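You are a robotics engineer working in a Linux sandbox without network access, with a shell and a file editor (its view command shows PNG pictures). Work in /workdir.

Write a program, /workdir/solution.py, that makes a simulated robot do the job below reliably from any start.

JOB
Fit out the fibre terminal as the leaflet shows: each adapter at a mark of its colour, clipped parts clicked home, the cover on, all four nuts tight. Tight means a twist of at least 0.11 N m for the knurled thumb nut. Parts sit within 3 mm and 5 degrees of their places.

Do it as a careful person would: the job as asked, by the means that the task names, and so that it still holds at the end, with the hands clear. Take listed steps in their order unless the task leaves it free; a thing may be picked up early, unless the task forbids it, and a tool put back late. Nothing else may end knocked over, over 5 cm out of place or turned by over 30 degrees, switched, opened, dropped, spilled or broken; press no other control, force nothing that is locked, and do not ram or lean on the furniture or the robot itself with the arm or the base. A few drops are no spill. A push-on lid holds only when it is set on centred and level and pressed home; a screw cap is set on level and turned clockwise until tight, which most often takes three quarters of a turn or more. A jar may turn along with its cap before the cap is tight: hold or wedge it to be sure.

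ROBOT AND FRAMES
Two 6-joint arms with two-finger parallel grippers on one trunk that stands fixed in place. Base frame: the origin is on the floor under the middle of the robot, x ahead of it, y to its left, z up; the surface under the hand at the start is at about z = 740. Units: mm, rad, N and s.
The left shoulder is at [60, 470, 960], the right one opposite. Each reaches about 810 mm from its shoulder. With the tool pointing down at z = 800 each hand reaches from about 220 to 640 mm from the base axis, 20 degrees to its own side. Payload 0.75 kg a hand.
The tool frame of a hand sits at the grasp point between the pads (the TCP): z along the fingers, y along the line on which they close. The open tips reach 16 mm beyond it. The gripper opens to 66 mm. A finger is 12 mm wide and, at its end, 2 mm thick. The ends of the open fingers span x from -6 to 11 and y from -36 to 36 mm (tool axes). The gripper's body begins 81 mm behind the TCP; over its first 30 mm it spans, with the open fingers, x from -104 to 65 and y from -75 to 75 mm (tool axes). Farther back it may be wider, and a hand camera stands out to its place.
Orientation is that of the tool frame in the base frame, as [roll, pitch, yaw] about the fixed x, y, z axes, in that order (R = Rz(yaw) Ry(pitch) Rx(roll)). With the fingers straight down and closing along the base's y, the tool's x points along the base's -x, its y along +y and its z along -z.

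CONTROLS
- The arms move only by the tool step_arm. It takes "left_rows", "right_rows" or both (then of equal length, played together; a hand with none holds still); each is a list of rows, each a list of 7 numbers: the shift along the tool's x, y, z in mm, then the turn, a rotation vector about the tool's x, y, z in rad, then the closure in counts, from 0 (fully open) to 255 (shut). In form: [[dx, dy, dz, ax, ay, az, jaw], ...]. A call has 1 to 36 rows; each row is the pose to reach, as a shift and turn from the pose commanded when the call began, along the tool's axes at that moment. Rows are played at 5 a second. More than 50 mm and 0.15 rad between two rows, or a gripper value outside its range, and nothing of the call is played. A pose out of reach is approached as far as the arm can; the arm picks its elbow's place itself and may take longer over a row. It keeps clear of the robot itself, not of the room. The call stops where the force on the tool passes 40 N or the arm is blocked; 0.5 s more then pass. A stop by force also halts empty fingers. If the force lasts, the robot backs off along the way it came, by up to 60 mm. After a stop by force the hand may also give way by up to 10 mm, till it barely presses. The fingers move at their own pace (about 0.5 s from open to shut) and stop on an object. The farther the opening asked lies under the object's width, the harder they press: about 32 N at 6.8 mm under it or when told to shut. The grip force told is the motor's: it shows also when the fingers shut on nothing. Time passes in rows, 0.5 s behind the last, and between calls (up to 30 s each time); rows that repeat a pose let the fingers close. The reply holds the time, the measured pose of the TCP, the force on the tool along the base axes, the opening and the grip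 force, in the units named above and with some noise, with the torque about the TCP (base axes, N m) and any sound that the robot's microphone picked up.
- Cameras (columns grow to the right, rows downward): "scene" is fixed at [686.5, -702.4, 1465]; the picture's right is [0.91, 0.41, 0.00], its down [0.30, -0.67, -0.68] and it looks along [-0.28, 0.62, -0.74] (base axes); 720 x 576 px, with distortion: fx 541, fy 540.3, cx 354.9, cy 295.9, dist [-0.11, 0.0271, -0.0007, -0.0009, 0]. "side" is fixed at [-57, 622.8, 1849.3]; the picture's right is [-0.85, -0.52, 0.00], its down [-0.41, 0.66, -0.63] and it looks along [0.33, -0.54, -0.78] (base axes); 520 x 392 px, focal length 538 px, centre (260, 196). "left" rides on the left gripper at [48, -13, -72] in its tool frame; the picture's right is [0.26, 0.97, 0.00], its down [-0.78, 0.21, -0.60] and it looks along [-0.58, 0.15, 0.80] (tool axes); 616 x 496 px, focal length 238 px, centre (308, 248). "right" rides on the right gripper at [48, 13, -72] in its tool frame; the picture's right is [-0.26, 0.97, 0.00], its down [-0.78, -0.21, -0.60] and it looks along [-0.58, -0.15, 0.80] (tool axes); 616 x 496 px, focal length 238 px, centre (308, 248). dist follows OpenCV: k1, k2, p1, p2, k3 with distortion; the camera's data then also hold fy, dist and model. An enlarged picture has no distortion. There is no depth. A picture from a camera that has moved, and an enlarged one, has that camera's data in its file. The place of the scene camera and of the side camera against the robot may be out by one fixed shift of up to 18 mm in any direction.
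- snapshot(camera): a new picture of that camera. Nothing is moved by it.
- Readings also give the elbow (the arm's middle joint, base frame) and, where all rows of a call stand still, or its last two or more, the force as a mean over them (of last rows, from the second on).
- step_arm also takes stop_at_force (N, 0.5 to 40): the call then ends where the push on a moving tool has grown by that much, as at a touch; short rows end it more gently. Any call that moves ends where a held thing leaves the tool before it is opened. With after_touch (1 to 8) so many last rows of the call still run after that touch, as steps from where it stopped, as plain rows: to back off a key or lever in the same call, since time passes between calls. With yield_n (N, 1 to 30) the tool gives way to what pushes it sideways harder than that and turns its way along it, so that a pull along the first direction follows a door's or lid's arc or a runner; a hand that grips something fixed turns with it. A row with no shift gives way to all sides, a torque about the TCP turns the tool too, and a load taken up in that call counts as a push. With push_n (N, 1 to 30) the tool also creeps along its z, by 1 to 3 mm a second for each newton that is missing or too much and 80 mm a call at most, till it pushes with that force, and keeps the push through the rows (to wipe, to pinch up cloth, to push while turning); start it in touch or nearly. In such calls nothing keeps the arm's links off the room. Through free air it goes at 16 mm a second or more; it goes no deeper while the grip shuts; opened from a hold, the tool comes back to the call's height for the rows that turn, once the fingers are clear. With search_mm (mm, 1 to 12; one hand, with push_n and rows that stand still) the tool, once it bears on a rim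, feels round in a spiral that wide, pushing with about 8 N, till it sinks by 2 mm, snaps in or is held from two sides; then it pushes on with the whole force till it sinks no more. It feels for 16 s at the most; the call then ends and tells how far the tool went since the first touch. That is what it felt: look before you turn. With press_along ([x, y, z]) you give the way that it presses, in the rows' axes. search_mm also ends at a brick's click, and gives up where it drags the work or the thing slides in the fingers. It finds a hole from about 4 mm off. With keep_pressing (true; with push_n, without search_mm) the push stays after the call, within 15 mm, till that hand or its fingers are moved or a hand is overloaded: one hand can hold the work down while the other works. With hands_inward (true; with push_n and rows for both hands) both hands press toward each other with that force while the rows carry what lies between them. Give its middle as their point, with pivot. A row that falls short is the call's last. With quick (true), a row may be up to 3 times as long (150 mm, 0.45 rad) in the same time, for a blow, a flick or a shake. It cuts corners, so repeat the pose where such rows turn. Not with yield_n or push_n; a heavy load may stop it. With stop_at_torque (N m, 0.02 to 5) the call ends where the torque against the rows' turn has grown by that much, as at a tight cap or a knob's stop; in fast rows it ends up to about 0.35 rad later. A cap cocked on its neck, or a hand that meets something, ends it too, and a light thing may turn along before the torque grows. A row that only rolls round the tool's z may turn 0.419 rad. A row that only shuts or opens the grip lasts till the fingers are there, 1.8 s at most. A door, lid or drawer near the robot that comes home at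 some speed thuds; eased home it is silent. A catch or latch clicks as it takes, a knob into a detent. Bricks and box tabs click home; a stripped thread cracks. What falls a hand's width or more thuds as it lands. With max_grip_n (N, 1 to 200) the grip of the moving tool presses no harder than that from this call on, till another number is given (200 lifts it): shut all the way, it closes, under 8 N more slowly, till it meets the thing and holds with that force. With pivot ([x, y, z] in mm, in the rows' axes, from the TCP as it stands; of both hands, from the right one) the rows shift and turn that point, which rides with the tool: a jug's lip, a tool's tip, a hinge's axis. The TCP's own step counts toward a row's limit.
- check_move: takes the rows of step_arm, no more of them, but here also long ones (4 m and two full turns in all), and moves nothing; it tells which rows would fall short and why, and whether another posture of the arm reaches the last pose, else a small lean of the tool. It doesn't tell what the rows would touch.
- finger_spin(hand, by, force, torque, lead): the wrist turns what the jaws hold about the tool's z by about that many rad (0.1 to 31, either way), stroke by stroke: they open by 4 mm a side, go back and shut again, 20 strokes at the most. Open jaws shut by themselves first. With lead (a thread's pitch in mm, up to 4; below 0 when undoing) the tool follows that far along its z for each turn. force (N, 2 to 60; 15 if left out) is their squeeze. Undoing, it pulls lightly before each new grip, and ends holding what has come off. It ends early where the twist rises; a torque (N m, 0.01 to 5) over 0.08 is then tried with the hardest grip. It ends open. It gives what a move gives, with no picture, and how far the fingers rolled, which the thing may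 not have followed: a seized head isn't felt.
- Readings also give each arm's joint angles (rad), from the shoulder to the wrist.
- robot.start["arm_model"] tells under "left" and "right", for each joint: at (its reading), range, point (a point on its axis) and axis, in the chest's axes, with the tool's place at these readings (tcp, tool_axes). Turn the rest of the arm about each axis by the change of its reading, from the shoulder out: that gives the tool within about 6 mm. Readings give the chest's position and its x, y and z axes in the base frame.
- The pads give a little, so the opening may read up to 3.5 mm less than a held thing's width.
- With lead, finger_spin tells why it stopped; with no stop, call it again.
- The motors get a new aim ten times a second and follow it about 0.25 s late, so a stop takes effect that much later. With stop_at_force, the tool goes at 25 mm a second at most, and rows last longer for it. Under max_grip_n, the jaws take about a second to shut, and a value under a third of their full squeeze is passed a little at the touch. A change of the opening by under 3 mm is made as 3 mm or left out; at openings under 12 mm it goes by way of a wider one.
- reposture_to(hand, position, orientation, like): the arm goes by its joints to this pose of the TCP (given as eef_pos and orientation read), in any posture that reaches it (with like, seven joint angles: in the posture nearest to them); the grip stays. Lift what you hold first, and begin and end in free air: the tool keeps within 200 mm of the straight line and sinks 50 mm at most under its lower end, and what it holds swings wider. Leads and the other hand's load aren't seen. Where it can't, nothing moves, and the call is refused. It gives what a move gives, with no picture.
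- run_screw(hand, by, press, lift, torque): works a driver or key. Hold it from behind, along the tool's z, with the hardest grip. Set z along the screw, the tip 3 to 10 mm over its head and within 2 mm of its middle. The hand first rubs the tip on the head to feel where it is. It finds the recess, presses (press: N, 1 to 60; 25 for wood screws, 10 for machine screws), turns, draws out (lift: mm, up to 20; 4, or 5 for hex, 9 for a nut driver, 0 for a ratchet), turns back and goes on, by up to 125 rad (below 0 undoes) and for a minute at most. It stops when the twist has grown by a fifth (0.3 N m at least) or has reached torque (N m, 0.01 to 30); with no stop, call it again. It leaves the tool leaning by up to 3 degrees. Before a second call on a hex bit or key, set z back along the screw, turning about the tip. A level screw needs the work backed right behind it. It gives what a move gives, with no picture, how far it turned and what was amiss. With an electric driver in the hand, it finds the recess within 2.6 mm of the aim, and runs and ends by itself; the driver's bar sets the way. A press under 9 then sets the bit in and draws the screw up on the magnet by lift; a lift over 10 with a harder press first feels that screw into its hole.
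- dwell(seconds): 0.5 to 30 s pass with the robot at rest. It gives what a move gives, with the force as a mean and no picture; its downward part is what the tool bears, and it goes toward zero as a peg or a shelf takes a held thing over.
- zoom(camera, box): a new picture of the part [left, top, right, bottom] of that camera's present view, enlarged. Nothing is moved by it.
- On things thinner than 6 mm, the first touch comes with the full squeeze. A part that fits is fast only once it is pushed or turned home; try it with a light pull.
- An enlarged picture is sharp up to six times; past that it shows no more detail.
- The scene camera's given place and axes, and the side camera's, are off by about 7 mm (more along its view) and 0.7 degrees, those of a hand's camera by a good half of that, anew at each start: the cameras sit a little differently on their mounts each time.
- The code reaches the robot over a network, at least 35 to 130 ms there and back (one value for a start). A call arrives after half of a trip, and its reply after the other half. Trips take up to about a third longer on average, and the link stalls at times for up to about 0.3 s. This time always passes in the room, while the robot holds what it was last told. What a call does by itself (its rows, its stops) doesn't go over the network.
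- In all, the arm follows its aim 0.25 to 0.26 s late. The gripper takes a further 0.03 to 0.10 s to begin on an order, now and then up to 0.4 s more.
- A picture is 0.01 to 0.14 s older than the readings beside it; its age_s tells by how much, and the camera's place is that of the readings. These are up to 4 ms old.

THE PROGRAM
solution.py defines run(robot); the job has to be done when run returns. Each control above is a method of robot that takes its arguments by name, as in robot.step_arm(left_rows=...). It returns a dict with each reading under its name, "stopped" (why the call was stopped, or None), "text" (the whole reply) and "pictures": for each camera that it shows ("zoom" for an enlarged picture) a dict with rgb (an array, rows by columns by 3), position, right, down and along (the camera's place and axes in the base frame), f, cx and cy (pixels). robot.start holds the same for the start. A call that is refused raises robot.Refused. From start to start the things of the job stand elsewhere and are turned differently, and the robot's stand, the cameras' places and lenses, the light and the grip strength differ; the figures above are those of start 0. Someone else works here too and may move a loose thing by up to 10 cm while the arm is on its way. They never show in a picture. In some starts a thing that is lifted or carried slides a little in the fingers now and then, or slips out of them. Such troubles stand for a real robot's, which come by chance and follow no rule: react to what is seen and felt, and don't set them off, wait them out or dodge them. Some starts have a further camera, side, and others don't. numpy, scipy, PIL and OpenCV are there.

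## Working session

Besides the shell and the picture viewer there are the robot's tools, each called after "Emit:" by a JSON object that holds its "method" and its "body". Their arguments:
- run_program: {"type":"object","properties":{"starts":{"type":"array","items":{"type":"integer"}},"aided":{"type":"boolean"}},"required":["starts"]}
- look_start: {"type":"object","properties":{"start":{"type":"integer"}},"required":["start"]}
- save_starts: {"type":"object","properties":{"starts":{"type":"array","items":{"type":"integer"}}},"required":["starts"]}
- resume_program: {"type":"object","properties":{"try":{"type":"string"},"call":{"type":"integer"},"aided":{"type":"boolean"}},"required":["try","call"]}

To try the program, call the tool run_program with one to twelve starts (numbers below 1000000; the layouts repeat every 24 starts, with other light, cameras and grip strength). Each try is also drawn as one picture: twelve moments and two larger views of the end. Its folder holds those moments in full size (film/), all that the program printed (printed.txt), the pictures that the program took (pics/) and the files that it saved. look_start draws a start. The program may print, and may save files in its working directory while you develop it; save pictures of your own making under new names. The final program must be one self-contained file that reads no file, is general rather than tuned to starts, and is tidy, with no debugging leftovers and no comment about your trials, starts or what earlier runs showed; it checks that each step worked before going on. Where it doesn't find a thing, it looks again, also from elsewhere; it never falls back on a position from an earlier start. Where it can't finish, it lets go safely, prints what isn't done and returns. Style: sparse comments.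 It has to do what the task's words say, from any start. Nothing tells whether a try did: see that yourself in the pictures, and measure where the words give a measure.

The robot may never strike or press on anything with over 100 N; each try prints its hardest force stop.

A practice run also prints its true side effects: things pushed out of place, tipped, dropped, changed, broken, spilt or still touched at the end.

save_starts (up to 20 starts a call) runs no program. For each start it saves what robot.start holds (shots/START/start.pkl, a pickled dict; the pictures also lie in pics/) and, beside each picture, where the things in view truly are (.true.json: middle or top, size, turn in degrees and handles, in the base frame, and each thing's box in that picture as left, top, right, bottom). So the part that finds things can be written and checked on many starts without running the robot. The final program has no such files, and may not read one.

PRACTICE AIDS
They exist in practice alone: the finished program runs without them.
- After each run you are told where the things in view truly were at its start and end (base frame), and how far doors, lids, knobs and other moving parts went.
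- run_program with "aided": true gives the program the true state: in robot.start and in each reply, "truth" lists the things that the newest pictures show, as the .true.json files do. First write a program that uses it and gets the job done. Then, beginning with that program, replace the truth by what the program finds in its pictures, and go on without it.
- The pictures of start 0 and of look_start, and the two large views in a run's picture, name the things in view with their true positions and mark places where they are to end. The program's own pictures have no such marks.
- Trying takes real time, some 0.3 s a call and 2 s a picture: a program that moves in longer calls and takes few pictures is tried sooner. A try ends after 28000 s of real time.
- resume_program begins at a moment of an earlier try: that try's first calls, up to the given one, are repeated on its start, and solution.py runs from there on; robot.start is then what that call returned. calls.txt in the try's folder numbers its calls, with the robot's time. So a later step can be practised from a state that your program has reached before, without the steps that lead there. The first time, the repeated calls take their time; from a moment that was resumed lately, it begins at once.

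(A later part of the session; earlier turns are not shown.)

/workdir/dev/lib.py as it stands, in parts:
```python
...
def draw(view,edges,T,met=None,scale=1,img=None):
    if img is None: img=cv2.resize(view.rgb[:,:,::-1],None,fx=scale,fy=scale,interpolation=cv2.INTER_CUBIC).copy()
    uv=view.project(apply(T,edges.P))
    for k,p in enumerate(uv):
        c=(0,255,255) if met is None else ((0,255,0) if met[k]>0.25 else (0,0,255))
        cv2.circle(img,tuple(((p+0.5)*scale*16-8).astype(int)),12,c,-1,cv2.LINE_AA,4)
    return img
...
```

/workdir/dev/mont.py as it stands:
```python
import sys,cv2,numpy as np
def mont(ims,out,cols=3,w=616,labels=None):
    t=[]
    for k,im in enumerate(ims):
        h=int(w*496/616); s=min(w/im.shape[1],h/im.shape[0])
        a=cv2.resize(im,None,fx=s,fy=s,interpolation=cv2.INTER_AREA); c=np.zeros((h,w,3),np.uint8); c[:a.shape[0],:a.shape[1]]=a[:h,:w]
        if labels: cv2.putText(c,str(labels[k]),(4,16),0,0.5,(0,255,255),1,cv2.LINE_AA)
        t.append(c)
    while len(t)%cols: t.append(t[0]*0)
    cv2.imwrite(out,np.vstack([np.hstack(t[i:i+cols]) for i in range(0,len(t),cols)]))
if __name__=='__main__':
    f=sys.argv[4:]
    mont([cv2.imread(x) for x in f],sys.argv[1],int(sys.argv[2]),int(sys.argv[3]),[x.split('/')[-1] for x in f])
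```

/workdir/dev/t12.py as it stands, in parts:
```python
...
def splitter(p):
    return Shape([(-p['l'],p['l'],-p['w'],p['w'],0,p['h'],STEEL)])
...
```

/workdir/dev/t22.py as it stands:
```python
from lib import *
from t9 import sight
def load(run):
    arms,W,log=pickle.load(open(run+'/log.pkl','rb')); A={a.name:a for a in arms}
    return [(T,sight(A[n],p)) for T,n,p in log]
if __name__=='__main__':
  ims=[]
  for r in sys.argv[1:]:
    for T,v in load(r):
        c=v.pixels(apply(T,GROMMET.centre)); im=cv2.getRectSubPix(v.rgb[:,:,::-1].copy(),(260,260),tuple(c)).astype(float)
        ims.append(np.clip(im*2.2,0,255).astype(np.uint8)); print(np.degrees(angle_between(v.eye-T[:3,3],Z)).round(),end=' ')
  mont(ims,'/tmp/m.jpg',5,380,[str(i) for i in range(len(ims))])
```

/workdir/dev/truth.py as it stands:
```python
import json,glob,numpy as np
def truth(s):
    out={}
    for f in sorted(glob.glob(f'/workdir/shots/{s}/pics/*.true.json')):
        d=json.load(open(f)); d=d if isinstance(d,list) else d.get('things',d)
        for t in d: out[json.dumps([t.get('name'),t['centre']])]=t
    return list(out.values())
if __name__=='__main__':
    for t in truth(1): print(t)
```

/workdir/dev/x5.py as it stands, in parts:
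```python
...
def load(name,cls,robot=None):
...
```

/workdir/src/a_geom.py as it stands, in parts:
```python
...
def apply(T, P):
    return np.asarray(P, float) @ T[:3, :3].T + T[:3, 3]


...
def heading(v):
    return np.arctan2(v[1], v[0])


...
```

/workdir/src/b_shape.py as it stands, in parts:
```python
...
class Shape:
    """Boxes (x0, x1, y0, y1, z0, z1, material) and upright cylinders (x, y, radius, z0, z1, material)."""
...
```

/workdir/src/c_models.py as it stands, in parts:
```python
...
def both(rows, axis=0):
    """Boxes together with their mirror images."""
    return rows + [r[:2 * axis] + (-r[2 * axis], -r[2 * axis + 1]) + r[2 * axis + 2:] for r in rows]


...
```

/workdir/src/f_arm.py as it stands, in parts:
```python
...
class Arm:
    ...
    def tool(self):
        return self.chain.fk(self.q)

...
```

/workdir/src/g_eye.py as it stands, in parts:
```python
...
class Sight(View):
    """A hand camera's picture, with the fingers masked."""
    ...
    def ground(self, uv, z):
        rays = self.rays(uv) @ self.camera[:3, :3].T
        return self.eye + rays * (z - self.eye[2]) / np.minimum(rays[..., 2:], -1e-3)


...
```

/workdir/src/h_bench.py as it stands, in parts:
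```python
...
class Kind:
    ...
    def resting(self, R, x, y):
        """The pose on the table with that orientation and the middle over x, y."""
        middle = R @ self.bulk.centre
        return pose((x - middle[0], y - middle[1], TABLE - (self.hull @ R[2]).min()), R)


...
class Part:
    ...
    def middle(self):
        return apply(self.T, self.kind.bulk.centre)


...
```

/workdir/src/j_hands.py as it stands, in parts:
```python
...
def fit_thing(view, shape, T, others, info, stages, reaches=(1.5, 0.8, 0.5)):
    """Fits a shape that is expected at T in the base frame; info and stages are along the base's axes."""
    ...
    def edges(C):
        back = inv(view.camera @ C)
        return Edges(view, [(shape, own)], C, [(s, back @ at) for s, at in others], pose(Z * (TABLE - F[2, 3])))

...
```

```bash
cd /workdir && grep -v '^$' runs/028_start3/printed.txt | cut -c1-150 | sed -n '231,310p' | grep -v -e '^turn' -e shift
```

```text
stroke 5.59 True [-1.02 -0.07 -1.  ] lag 6.9 F [2.6 2.1 4.2] T [0.04 0.01 0.07] 16.80
  nut 0.95 [-0.44 -0.6   0.97] in tool [ 1.53 -1.06 22.86]
stroke 5.59 True [-1.45 -1.37 -0.83] lag 10.6 F [1.6 0.5 3.7] T [-0.06 -0.12  0.18] 16.80
  nut 0.93 [-0.28 -0.12  0.87] in tool [ 0.89 -0.93 24.15]
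stroke 5.60 True [-1.8  -1.33 -0.59] lag 3.7 F [3.6 2.1 6.4] T [-0.05  0.26  0.07] 16.80
  nut 0.91 [0.05 0.1  0.6 ] in tool [ 1.54 -2.16 23.72]
stroke 2.28 True [-0.94  0.37 -0.12] lag 6.1 F [-5.3 -3.5  1. ] T [ 0.12 -0.02  0.08] 17.20
  shell 0.81 [ 5.14 -9.41  0.15 -0.2  -0.07 -1.17]
stroke 0.39 True [ 0.24 -0.2  -0.26] lag 10.5 F [1.  0.2 3.1] T [-0.05 -0.17  0.21] 17.20
stroke 0.39 True [ 0.5  -0.37 -0.05] lag 9.0 F [5.5 2.7 4.6] T [0.02 0.07 0.13] 16.80
  shell 0.77 [ 0.35  0.33 -0.08  0.25  0.17 -0.19]
stroke 0.39 True [-0.25 -0.36 -0.17] lag 7.7 F [1.2 0.4 6. ] T [0.   0.11 0.11] 16.80
stroke 0.39 True [-0.17 -0.51 -0.01] lag 10.3 F [2.2 0.9 5.4] T [0.02 0.12 0.1 ] 16.80
  shell 0.85 [ 0.21 -0.26  0.07 -0.54 -0.01 -0.01]
stroke 0.40 True [-0.12 -0.21 -0.13] lag 4.0 F [5.8 3.2 6.8] T [-0.07  0.23  0.1 ] 16.80
stroke 0.39 True [-0.41  0.07 -0.01] lag 7.0 F [3.2 1.2 5.8] T [-0.05  0.12  0.1 ] 16.80
  shell 0.86 [0.32 0.15 0.27 0.23 0.04 0.04]
stroke 0.40 True [-0.14 -0.09 -0.19] lag 3.9 F [2.2 1.  6.3] T [-0.07  0.2   0.18] 16.80
stroke 0.39 True [-0.4   0.09  0.1 ] lag 9.1 F [1.4 1.2 5.6] T [-0.08  0.14  0.1 ] 16.80
  shell 0.87 [0.21 0.03 0.21 0.22 0.01 0.14]
  nut 0.97 [-0.11  0.05  0.83] in tool [ 1.02 -1.7  23.83]
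stroke 0.39 True [-0.13  0.32 -0.1 ] lag 13.0 F [2.1 1.2 2.6] T [-0.19  0.02  0.21] 16.80
stroke 0.39 True [ 0.16  0.23 -0.1 ] lag 12.3 F [4.4 3.2 6.3] T [-0.11  0.21  0.16] 16.80
  shell 0.83 [ 0.63 -0.45 -0.17  0.1  -0.23 -0.3 ]
stroke 0.38 True [ 0.12  0.3  -0.11] lag 16.1 F [0.5 0.2 5.2] T [-0.13 -0.06  0.27] 16.80
stroke 0.38 True [ 0.06 -0.07  0.05] lag 23.2 F [1.6 0.4 1.4] T [-0.1  -0.03  0.41] 16.80
  shell 0.83 [-0.07 -0.69 -0.24  0.09  0.12 -0.18]
stroke 0.39 True [-0.07 -0.27 -0.13] lag 12.5 F [-4.6 -3.4  3.2] T [ 0.12 -0.15  0.37] 17.20
stroke 0.39 True [ 0.33  0.16 -0.28] lag 13.9 F [ 1.6 -0.5  1.8] T [-0.05 -0.08  0.35] 17.80
  shell 0.79 [-0.09  0.11 -0.13 -0.33 -0.04 -0.25]
stroke 0.37 True [-0.22 -1.06 -0.15] lag 26.7 F [2.4 0.1 4.6] T [-0.01 -0.15  0.51] 16.80
stroke 0.39 True [-2.81 -1.03 -0.2 ] lag 12.5 F [-1.3 -1.1  8.9] T [ 0.09 -0.16  0.25] 17.50
  shell 0.79 [ 0.45  0.35  0.15  0.17  0.07 -0.16]
stroke 0.38 True [-3.24  1.36 -0.06] lag 16.1 F [0.8 0.  7.6] T [-0.18  0.01  0.43] 16.50
stroke 0.39 True [-2.16  3.46 -0.26] lag 12.5 F [4.2 4.4 5.7] T [-0.1   0.03  0.28] 12.50
  shell 0.84 [-0.26  0.37  0.02 -0.57  0.08 -0.07]
stroke 0.39 True [-0.15  4.49  0.42] lag 11.0 F [5.3 4.1 3.8] T [0.04 0.13 0.1 ] 5.90
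  [524 step_arm] stopped in row 5 (right hand): the held thing left the tool; the commanded pose is now the measured one ['stopped in row 5 (right han
stroke 0.16 False [-1.89 -0.05 -0.63] lag 0.0 F [0.7 0.8 1.2] T [0.06 0.   0.05] 0.00
  shell 0.80 [ 2.25 -1.76 -0.23  0.07  0.06 -0.1 ]
F 6 0.010 lag 9.6 [-0.05  0.04  0.09] 0.00
  shell 0.81 [-0.    0.27  0.17  0.03 -0.02  0.  ]
F 6 0.035 lag 5.3 [-0.02  0.07  0.1 ] 0.00
  shell 0.80 [-0.13 -0.12 -0.07  0.02  0.02 -0.01]
F 6 0.056 lag 4.4 [-0.05  0.02  0.12] 0.00
  shell 0.80 [ 0.12 -0.08 -0.05 -0.02  0.01  0.  ]
F 6 0.068 lag 11.6 [-0.01 -0.09  0.16] 0.00
  shell 0.80 [-0.19 -0.37 -0.   -0.05 -0.   -0.03]
F 6 0.094 lag 5.7 [0.01 0.05 0.1 ] 0.00
  shell 0.81 [-0.06  0.07  0.12  0.06  0.02  0.01]
F 6 0.119 lag 1.3 [ 0.08 -0.11  0.06] 0.00
  shell 0.80 [ 0.17  0.44 -0.06  0.02 -0.02 -0.  ]
```

```bash
cd /workdir && grep -h -i -E "snap|crack|thud|click" runs/02*/printed.txt | cut -c1-200 | sed 's/.*\[\(.*\)\]$/\1/' | sort | uniq -c | sort -rn | head; grep -l "pick splitter" runs/*/printed.txt; grep -v '^$' runs/022_start3/printed.txt | cut -c1-160 | grep -n -A45 "splitter" | head -90
```

```text
      8 'heard: snap'
runs/015_start3/printed.txt
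runs/016_start3/printed.txt
runs/021_start3/printed.txt
runs/022_start3/printed.txt
1:orient splitter [326.7  -11.47 746.  ] False
2-orient grommet [ 591.52 -125.04  745.45] False
3-orient grommet [ 325.07 -355.01  745.45] True
4:=== site 2 splitter call 162 t 0
5:carry splitter 1 30.00 [308. -16.]
6-   dry [-2.05 -0.61 -0.01  0.11  0.04  0.39]
7-   dry [-1.02 -0.52 -0.27  0.18 -0.09 -0.33]
8-   dry [-0.5   0.04 -0.17  0.17 -0.29 -0.  ]
9:pick splitter right miss [0.21 0.56 0.35] z 0.59 change [-0.44 -0.    1.59]
10-  opening 55.10 56.00
11-   dry [ 0.09 -0.83 -0.22 -0.09  0.04 -0.09]
12:pick splitter right miss [ 0.4  -1.63  0.85] z -1.76 change [-0.62 -0.1   0.  ]
13-  opening 10.90 12.00
14-  shell 0.84 [-0.1   0.41 -0.14 -0.02  0.01 -0.03]
15-  held 0.80 0.79 [-0.51 -0.51  0.52 -0.16  0.24 -1.33] [ 2.7  -0.98 -0.21  0.43 -8.57 -0.55]
16-   dry [ 1.    0.63  1.32 -0.15  0.1  -0.04]
17-   dry [ 0.94  1.51  0.69 -0.44  0.1   0.13]
18-   dry [ 0.88  1.09  0.14 -0.49  0.22  0.12]
19-   dry [ 0.07 -0.47 -0.01 -0.4   0.21 -0.  ]
20-  tap [-1.59 -2.55  5.26] entry 5.80 [-2.3 -1.4  8.8] []
21-   F 2 [-1.54 -2.53  5.34] [-6.3 -3.3  7. ] []
22-  shell 0.85 [ 0.13 -0.19  0.03 -0.07 -0.03 -0.03]
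23-  held 0.84 0.85 [ 0.1  -0.23  0.31 -0.96 -0.27 -0.37] [ 3.06  0.02  3.58  6.36 -0.   -1.79]
24-   dry [ 0.57 -1.   -0.16  0.14 -0.14  0.16]
25-   dry [ 0.39  0.53 -0.51  0.06 -0.13  0.17]
26-   dry [ 0.54  1.39  1.1  -0.13  0.1  -0.12]
27-   dry [ 0.57  2.49  1.12 -0.47  0.14 -0.2 ]
28-   dry [-0.28  0.73 -0.24 -0.46  0.19  0.06]
29-   dry [-0.72  0.04 -0.42 -0.36  0.08 -0.08]
30-  tap [-1.15 -0.69  4.06] entry 5.80 [-5.6 -3.1  9.9] []
31-   F 2 [-1.16 -0.79  3.89] [-5.6 -2.7 11.5] []
32-  shell 0.85 [-0.05  0.17 -0.09 -0.03 -0.    0.01]
33-  held 0.81 0.83 [ 0.07 -0.14  0.13 -0.98 -0.25 -0.34] [ 3.01 -1.47 -1.61 -9.77 -9.26 -0.98]
34-   dry [ 0.34 -0.85 -0.01  0.07 -0.07  0.13]
35-   dry [-0.49  0.28 -0.5   0.04 -0.15  0.  ]
36-   dry [-0.7   0.58 -0.04  0.01 -0.2   0.03]
37-   dry [ 0.01  1.2   1.42 -0.22 -0.04 -0.37]
38-   dry [ 0.79  0.79 -0.7  -0.21  0.17 -0.11]
39-   dry [ 0.76  1.2   1.03 -0.37  0.12  0.  ]
40-  tap [ 0.24 -0.17  3.94] entry 5.80 [-8.1 -4.1  9.3] []
41-   F 2 [ 0.15 -0.35  3.68] [-5.1 -2.  11.6] []
42-   F 4 [-0.11 -0.17  2.64] [-1.5 -0.7 11.8] []
43-   F 4 [-0.11 -0.17  2.64] [-4.3 -2.6 11.8] []
44-   F 8 [-0.4   0.05  0.73] [ 0.5  0.4 14.1] []
45-   F 8 [-0.4   0.05  0.73] [-1.1 -1.1 17.8] []
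46-   F 12 [-0.36 -0.11  0.63] [-3.1 -2.3 21.6] []
47-   F 16 [-0.29 -0.09  0.61] [-2.6 -0.6 23.3] []
48-   F 20 [-0.29 -0.14  0.52] [-0.2 -0.5 27.9] []
49-  shell 0.85 [-0.17 -0.07  0.22  0.02  0.07  0.07]
50-  seat 0.92 [ 2.42 -1.24  5.35 -1.2  -4.73 -0.42]
51-=== site 9 grommet call 225 t 480.20
52-carry grommet 2 -24.00 [ 552.66 -333.88]
53-   dry [ 3.04 -0.99  1.02 -0.08  0.38  0.34]
54-   dry [-0.57  0.71  0.97 -0.18  0.13  0.17]
55-   dry [-1.81  0.74 -0.95 -0.18  0.03 -0.04]
56-pick grommet right miss [-1.7   1.72 -1.36] z -0.65 change [1.12 0.   0.44]
57-  opening 19.80 20.90
```

```bash
cd /workdir/dev && ls ../runs/022_start3/dbg | head -14; ls ../runs/022_start3/pics | grep png | head -14; P=../runs/022_start3/pics; python3 mont.py /tmp/m.png 3 616 $(ls $P/*zoom.png | head -6)
```

```text
001.jpg
002.jpg
003.jpg
004.jpg
005.jpg
006.jpg
007.jpg
008.jpg
009.jpg
010.jpg
011.jpg
012.jpg
013.jpg
014.jpg
198_zoom.png
202_zoom.png
218_zoom.png
223_right.png
224_zoom.png
233_right.png
234_zoom.png
245_right.png
246_zoom.png
265_right.png
266_zoom.png
268_zoom.png
281_zoom.png
295_zoom.png
```

View /tmp/m.png

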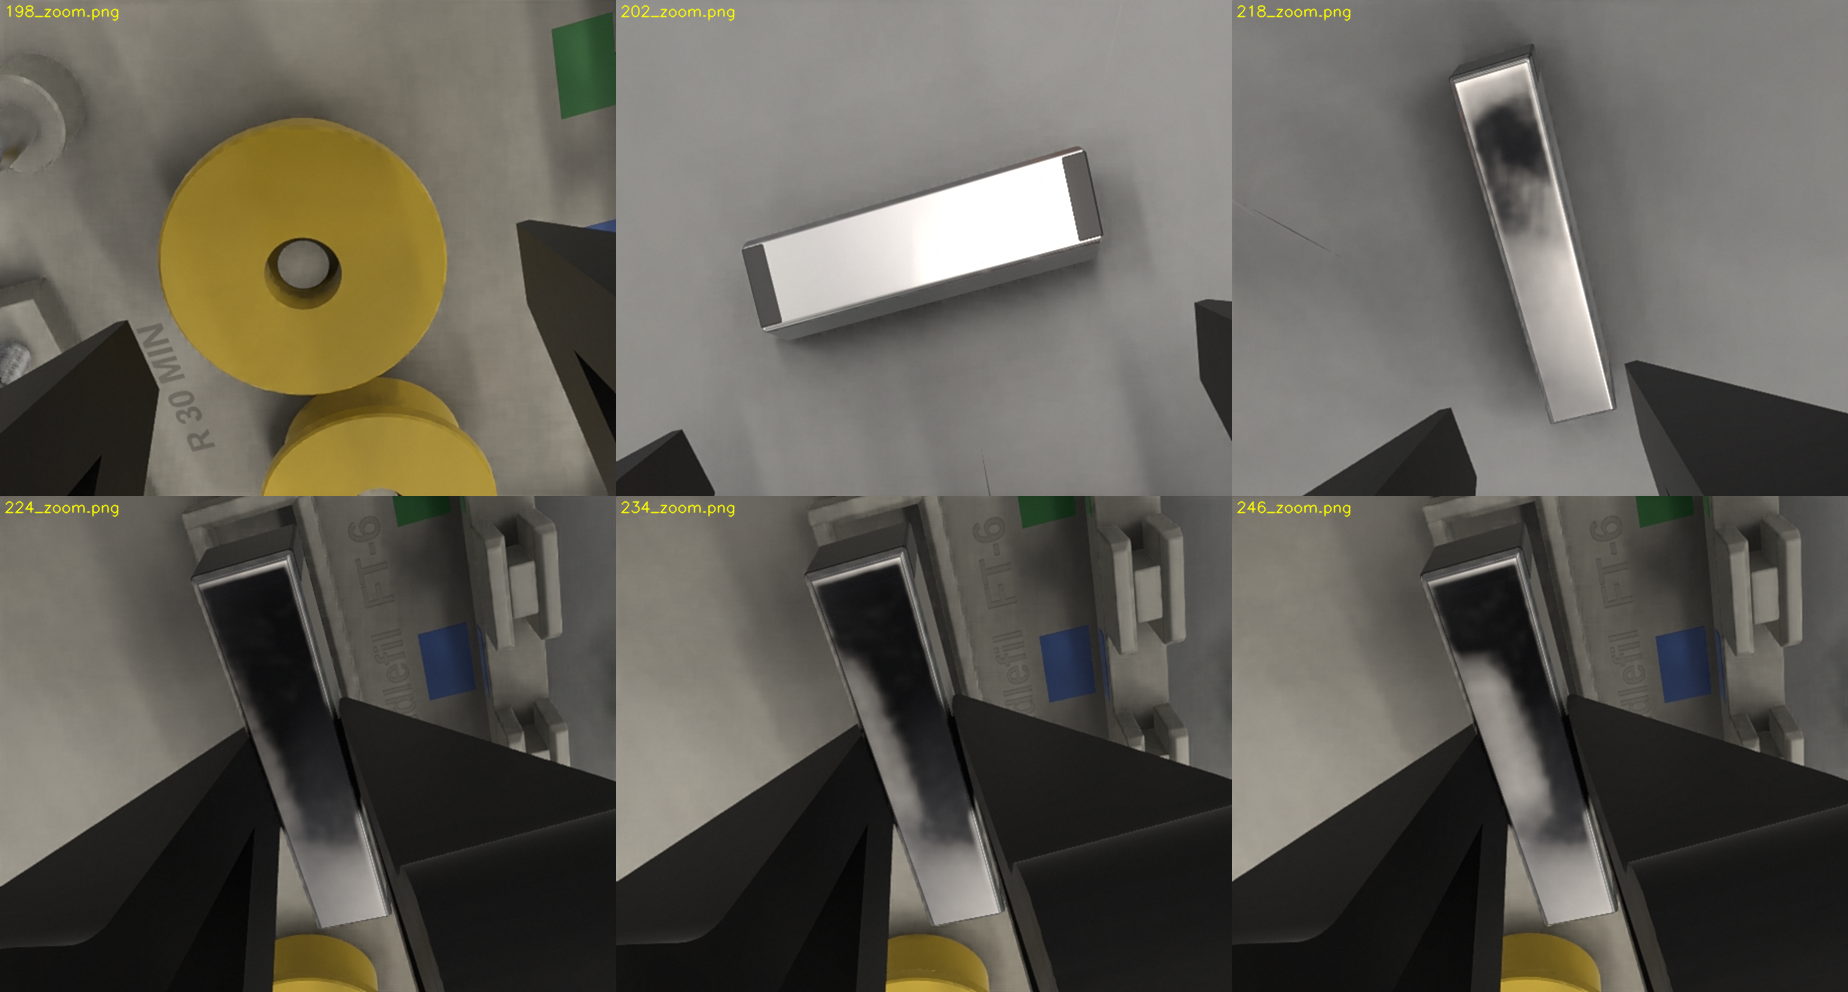

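```bash
cd /workdir/dev && cat t23.py | head -40; cat > t25.py <<'E'
from x6 import *
import json
from PIL import Image
def getpic(p):
    d=json.load(open(p.replace('.png','.json'))); d['rgb']=np.array(Image.open(p).convert('RGB')); return d
if __name__=='__main__':
    P='/workdir/runs/022_start3/pics/'
    ims=[]
    for f,boxes in (('202',[(100,215,220,345),(410,130,530,260)]),('218',[(200,30,320,160),(290,320,410,450)]),('224',[(175,10,315,140)]),('266',[(150,0,470,496)])):
        im=cv2.imread(P+f+'_zoom.png')
        for b in boxes:
            c=im[b[1]:b[3],b[0]:b[2]]; c=(255*(c/255.)**.7).astype(np.uint8)
            ims.append(cv2.resize(c,(int(c.shape[1]*600/c.shape[0]),600),interpolation=cv2.INTER_CUBIC))
    w=max(sum(i.shape[1] for i in ims[:3]),sum(i.shape[1] for i in ims[3:]))
    rows=[np.hstack(r+[np.zeros((600,w-sum(i.shape[1] for i in r),3),np.uint8)]) for r in (ims[:3],ims[3:])]
    cv2.imwrite('/tmp/m.png',np.vstack(rows))
E
python3 t25.py
```

```text
from t22 import *
ims=[]
def side_map(v,T):
    e=apply(inv(T),v.eye); z=15 if e[2]>7.5 else 0
    x,y=np.meshgrid(np.arange(-13,13,.06),np.arange(9,-8,-.06)); P=apply(T,np.stack([x,y,0*x+z],-1))
    im=cv2.remap(cv2.GaussianBlur(v.rgb,(0,0),1.2),v.pixels(P).astype(np.float32),None,cv2.INTER_LINEAR).mean(2)
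    lo,hi=np.percentile(im[70:230,50:380],[1,99]); return cv2.cvtColor(np.clip((im-lo)/(hi-lo)*230+10,0,255).astype(np.uint8),cv2.COLOR_GRAY2BGR)
for r in sys.argv[1:]:
    for T,v in load(r):
        f=fit_thing(v,GROMMET,T,[],ON_TABLE,NEARBY); ims.append(side_map(v,f.world))
mont(ims,'/tmp/m.jpg',3,430,[str(i) for i in range(len(ims))])
log=pickle.load(open('/workdir/runs/011_start3/log.pkl','rb')); print([(i,d['kind']) for i,d in enumerate(log) if 'grom' in d['kind']])
sel=[d for d in log if 'grom' in d['kind']]
mont([(255*(d['pic']['rgb'][:,:,::-1]/255.)**0.5).astype(np.uint8) for d in sel],'/tmp/m2.jpg',4,400,[str(i) for i in range(len(sel))])
```

View /tmp/m.png

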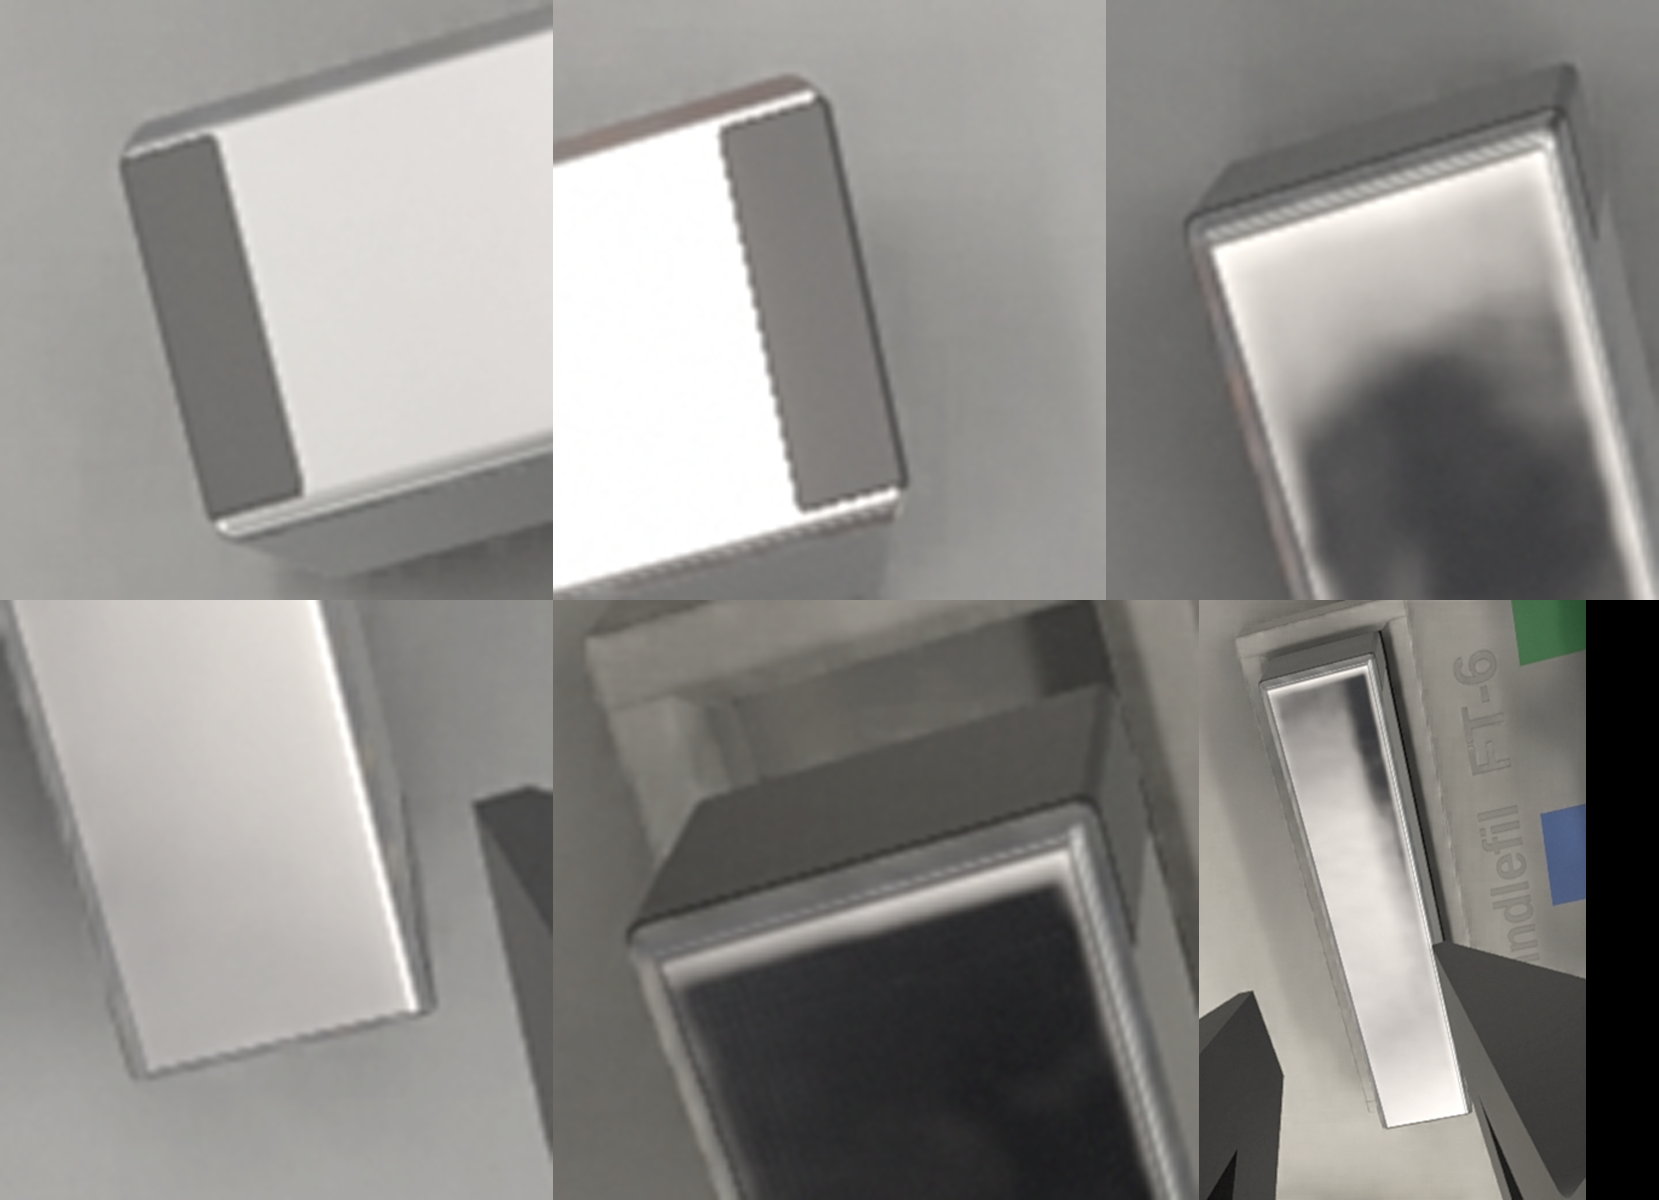

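```bash
cd /workdir/dev && cat > t26.py <<'E'
from t25 import *
from scipy.optimize import minimize
b=load('/workdir/runs/021_start3/s02.pkl',X); arm=b.arms[0]
def sight(run,f,op):
    arm.opening=op; return Sight(arm,getpic('/workdir/runs/%s/pics/%s_zoom.png'%(run,f)))
sp=[p for p in b.loose if p.kind is splitter][0]
def model(p):
    L,Wd,z0,z1,pl,pw,zt,bw,b0,b1=p
    return Shape([(-L,L,-Wd,Wd,z0,z1,STEEL),(-pl,pl,-pw,pw,z1,zt,STEEL),(-L+1.1,L-1.1,-Wd+1.1,Wd-1.1,0,z0,STEEL)]+both([(L-bw,L+.1,-Wd-.1,Wd+.1,b0,b1,SLATE)]))
p0=np.array([27.9,5.9,1.2,13.9,27.2,5.2,14.6,3.1,1.4,13.7])
v1=sight('022_start3','202',65); v2=sight('022_start3','218',21); v3=sight('022_start3','224',10.9); v4=sight('022_start3','266',19)
T1=sp.T
print(T1)
def best(v,sh,Ts,info=ON_TABLE,st=((3,3,.3),(.1,.1,8),.002,1.5)):
    return max((fit_thing(v,sh,T,[],info,(st,NEARBY[1])) for T in Ts),key=lambda f:f.support)
ims=[]
for sh in (SPLITTER,model(p0)):
    fs=[best(v1,sh,[splitter.resting(rot(Z*a)@T1[:3,:3],*sp.middle[:2])]) for a in (0,PI)]
    c=v2.ground(np.array([310,235.]),TABLE+14)
    f2=best(v2,sh,[splitter.resting(rot(Z*(heading(v2.tool[:,0]))),*c[:2])])
    print([(round(f.support,3),f.count,apply(f.world,sh.centre)) for f in fs+[f2]])
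    for v,f in zip((v1,v1,v2),fs+[f2]): ims.append(draw(v,f.edges[0],f.T,f.met,scale=2))
mont(ims,'/tmp/m.jpg',3,660,[str(i) for i in range(len(ims))])
E
python3 t26.py
```

```text
[[  1.    -0.    -0.04 326.96]
 [ -0.04  -0.    -1.    -4.37]
 [  0.     1.    -0.   746.  ]
 [  0.     0.     0.     1.  ]]
[(0.959, 339, array([326.23, -13.04, 746.67])), (0.959, 339, array([326.23, -13.04, 746.67])), (0.851, 309, array([308.44, -15.5 , 745.25]))]
[(0.851, 341, array([326.23, -12.95, 746.67])), (0.795, 347, array([326.18, -13.31, 746.17])), (0.797, 319, array([308.6 , -15.34, 745.44]))]
```

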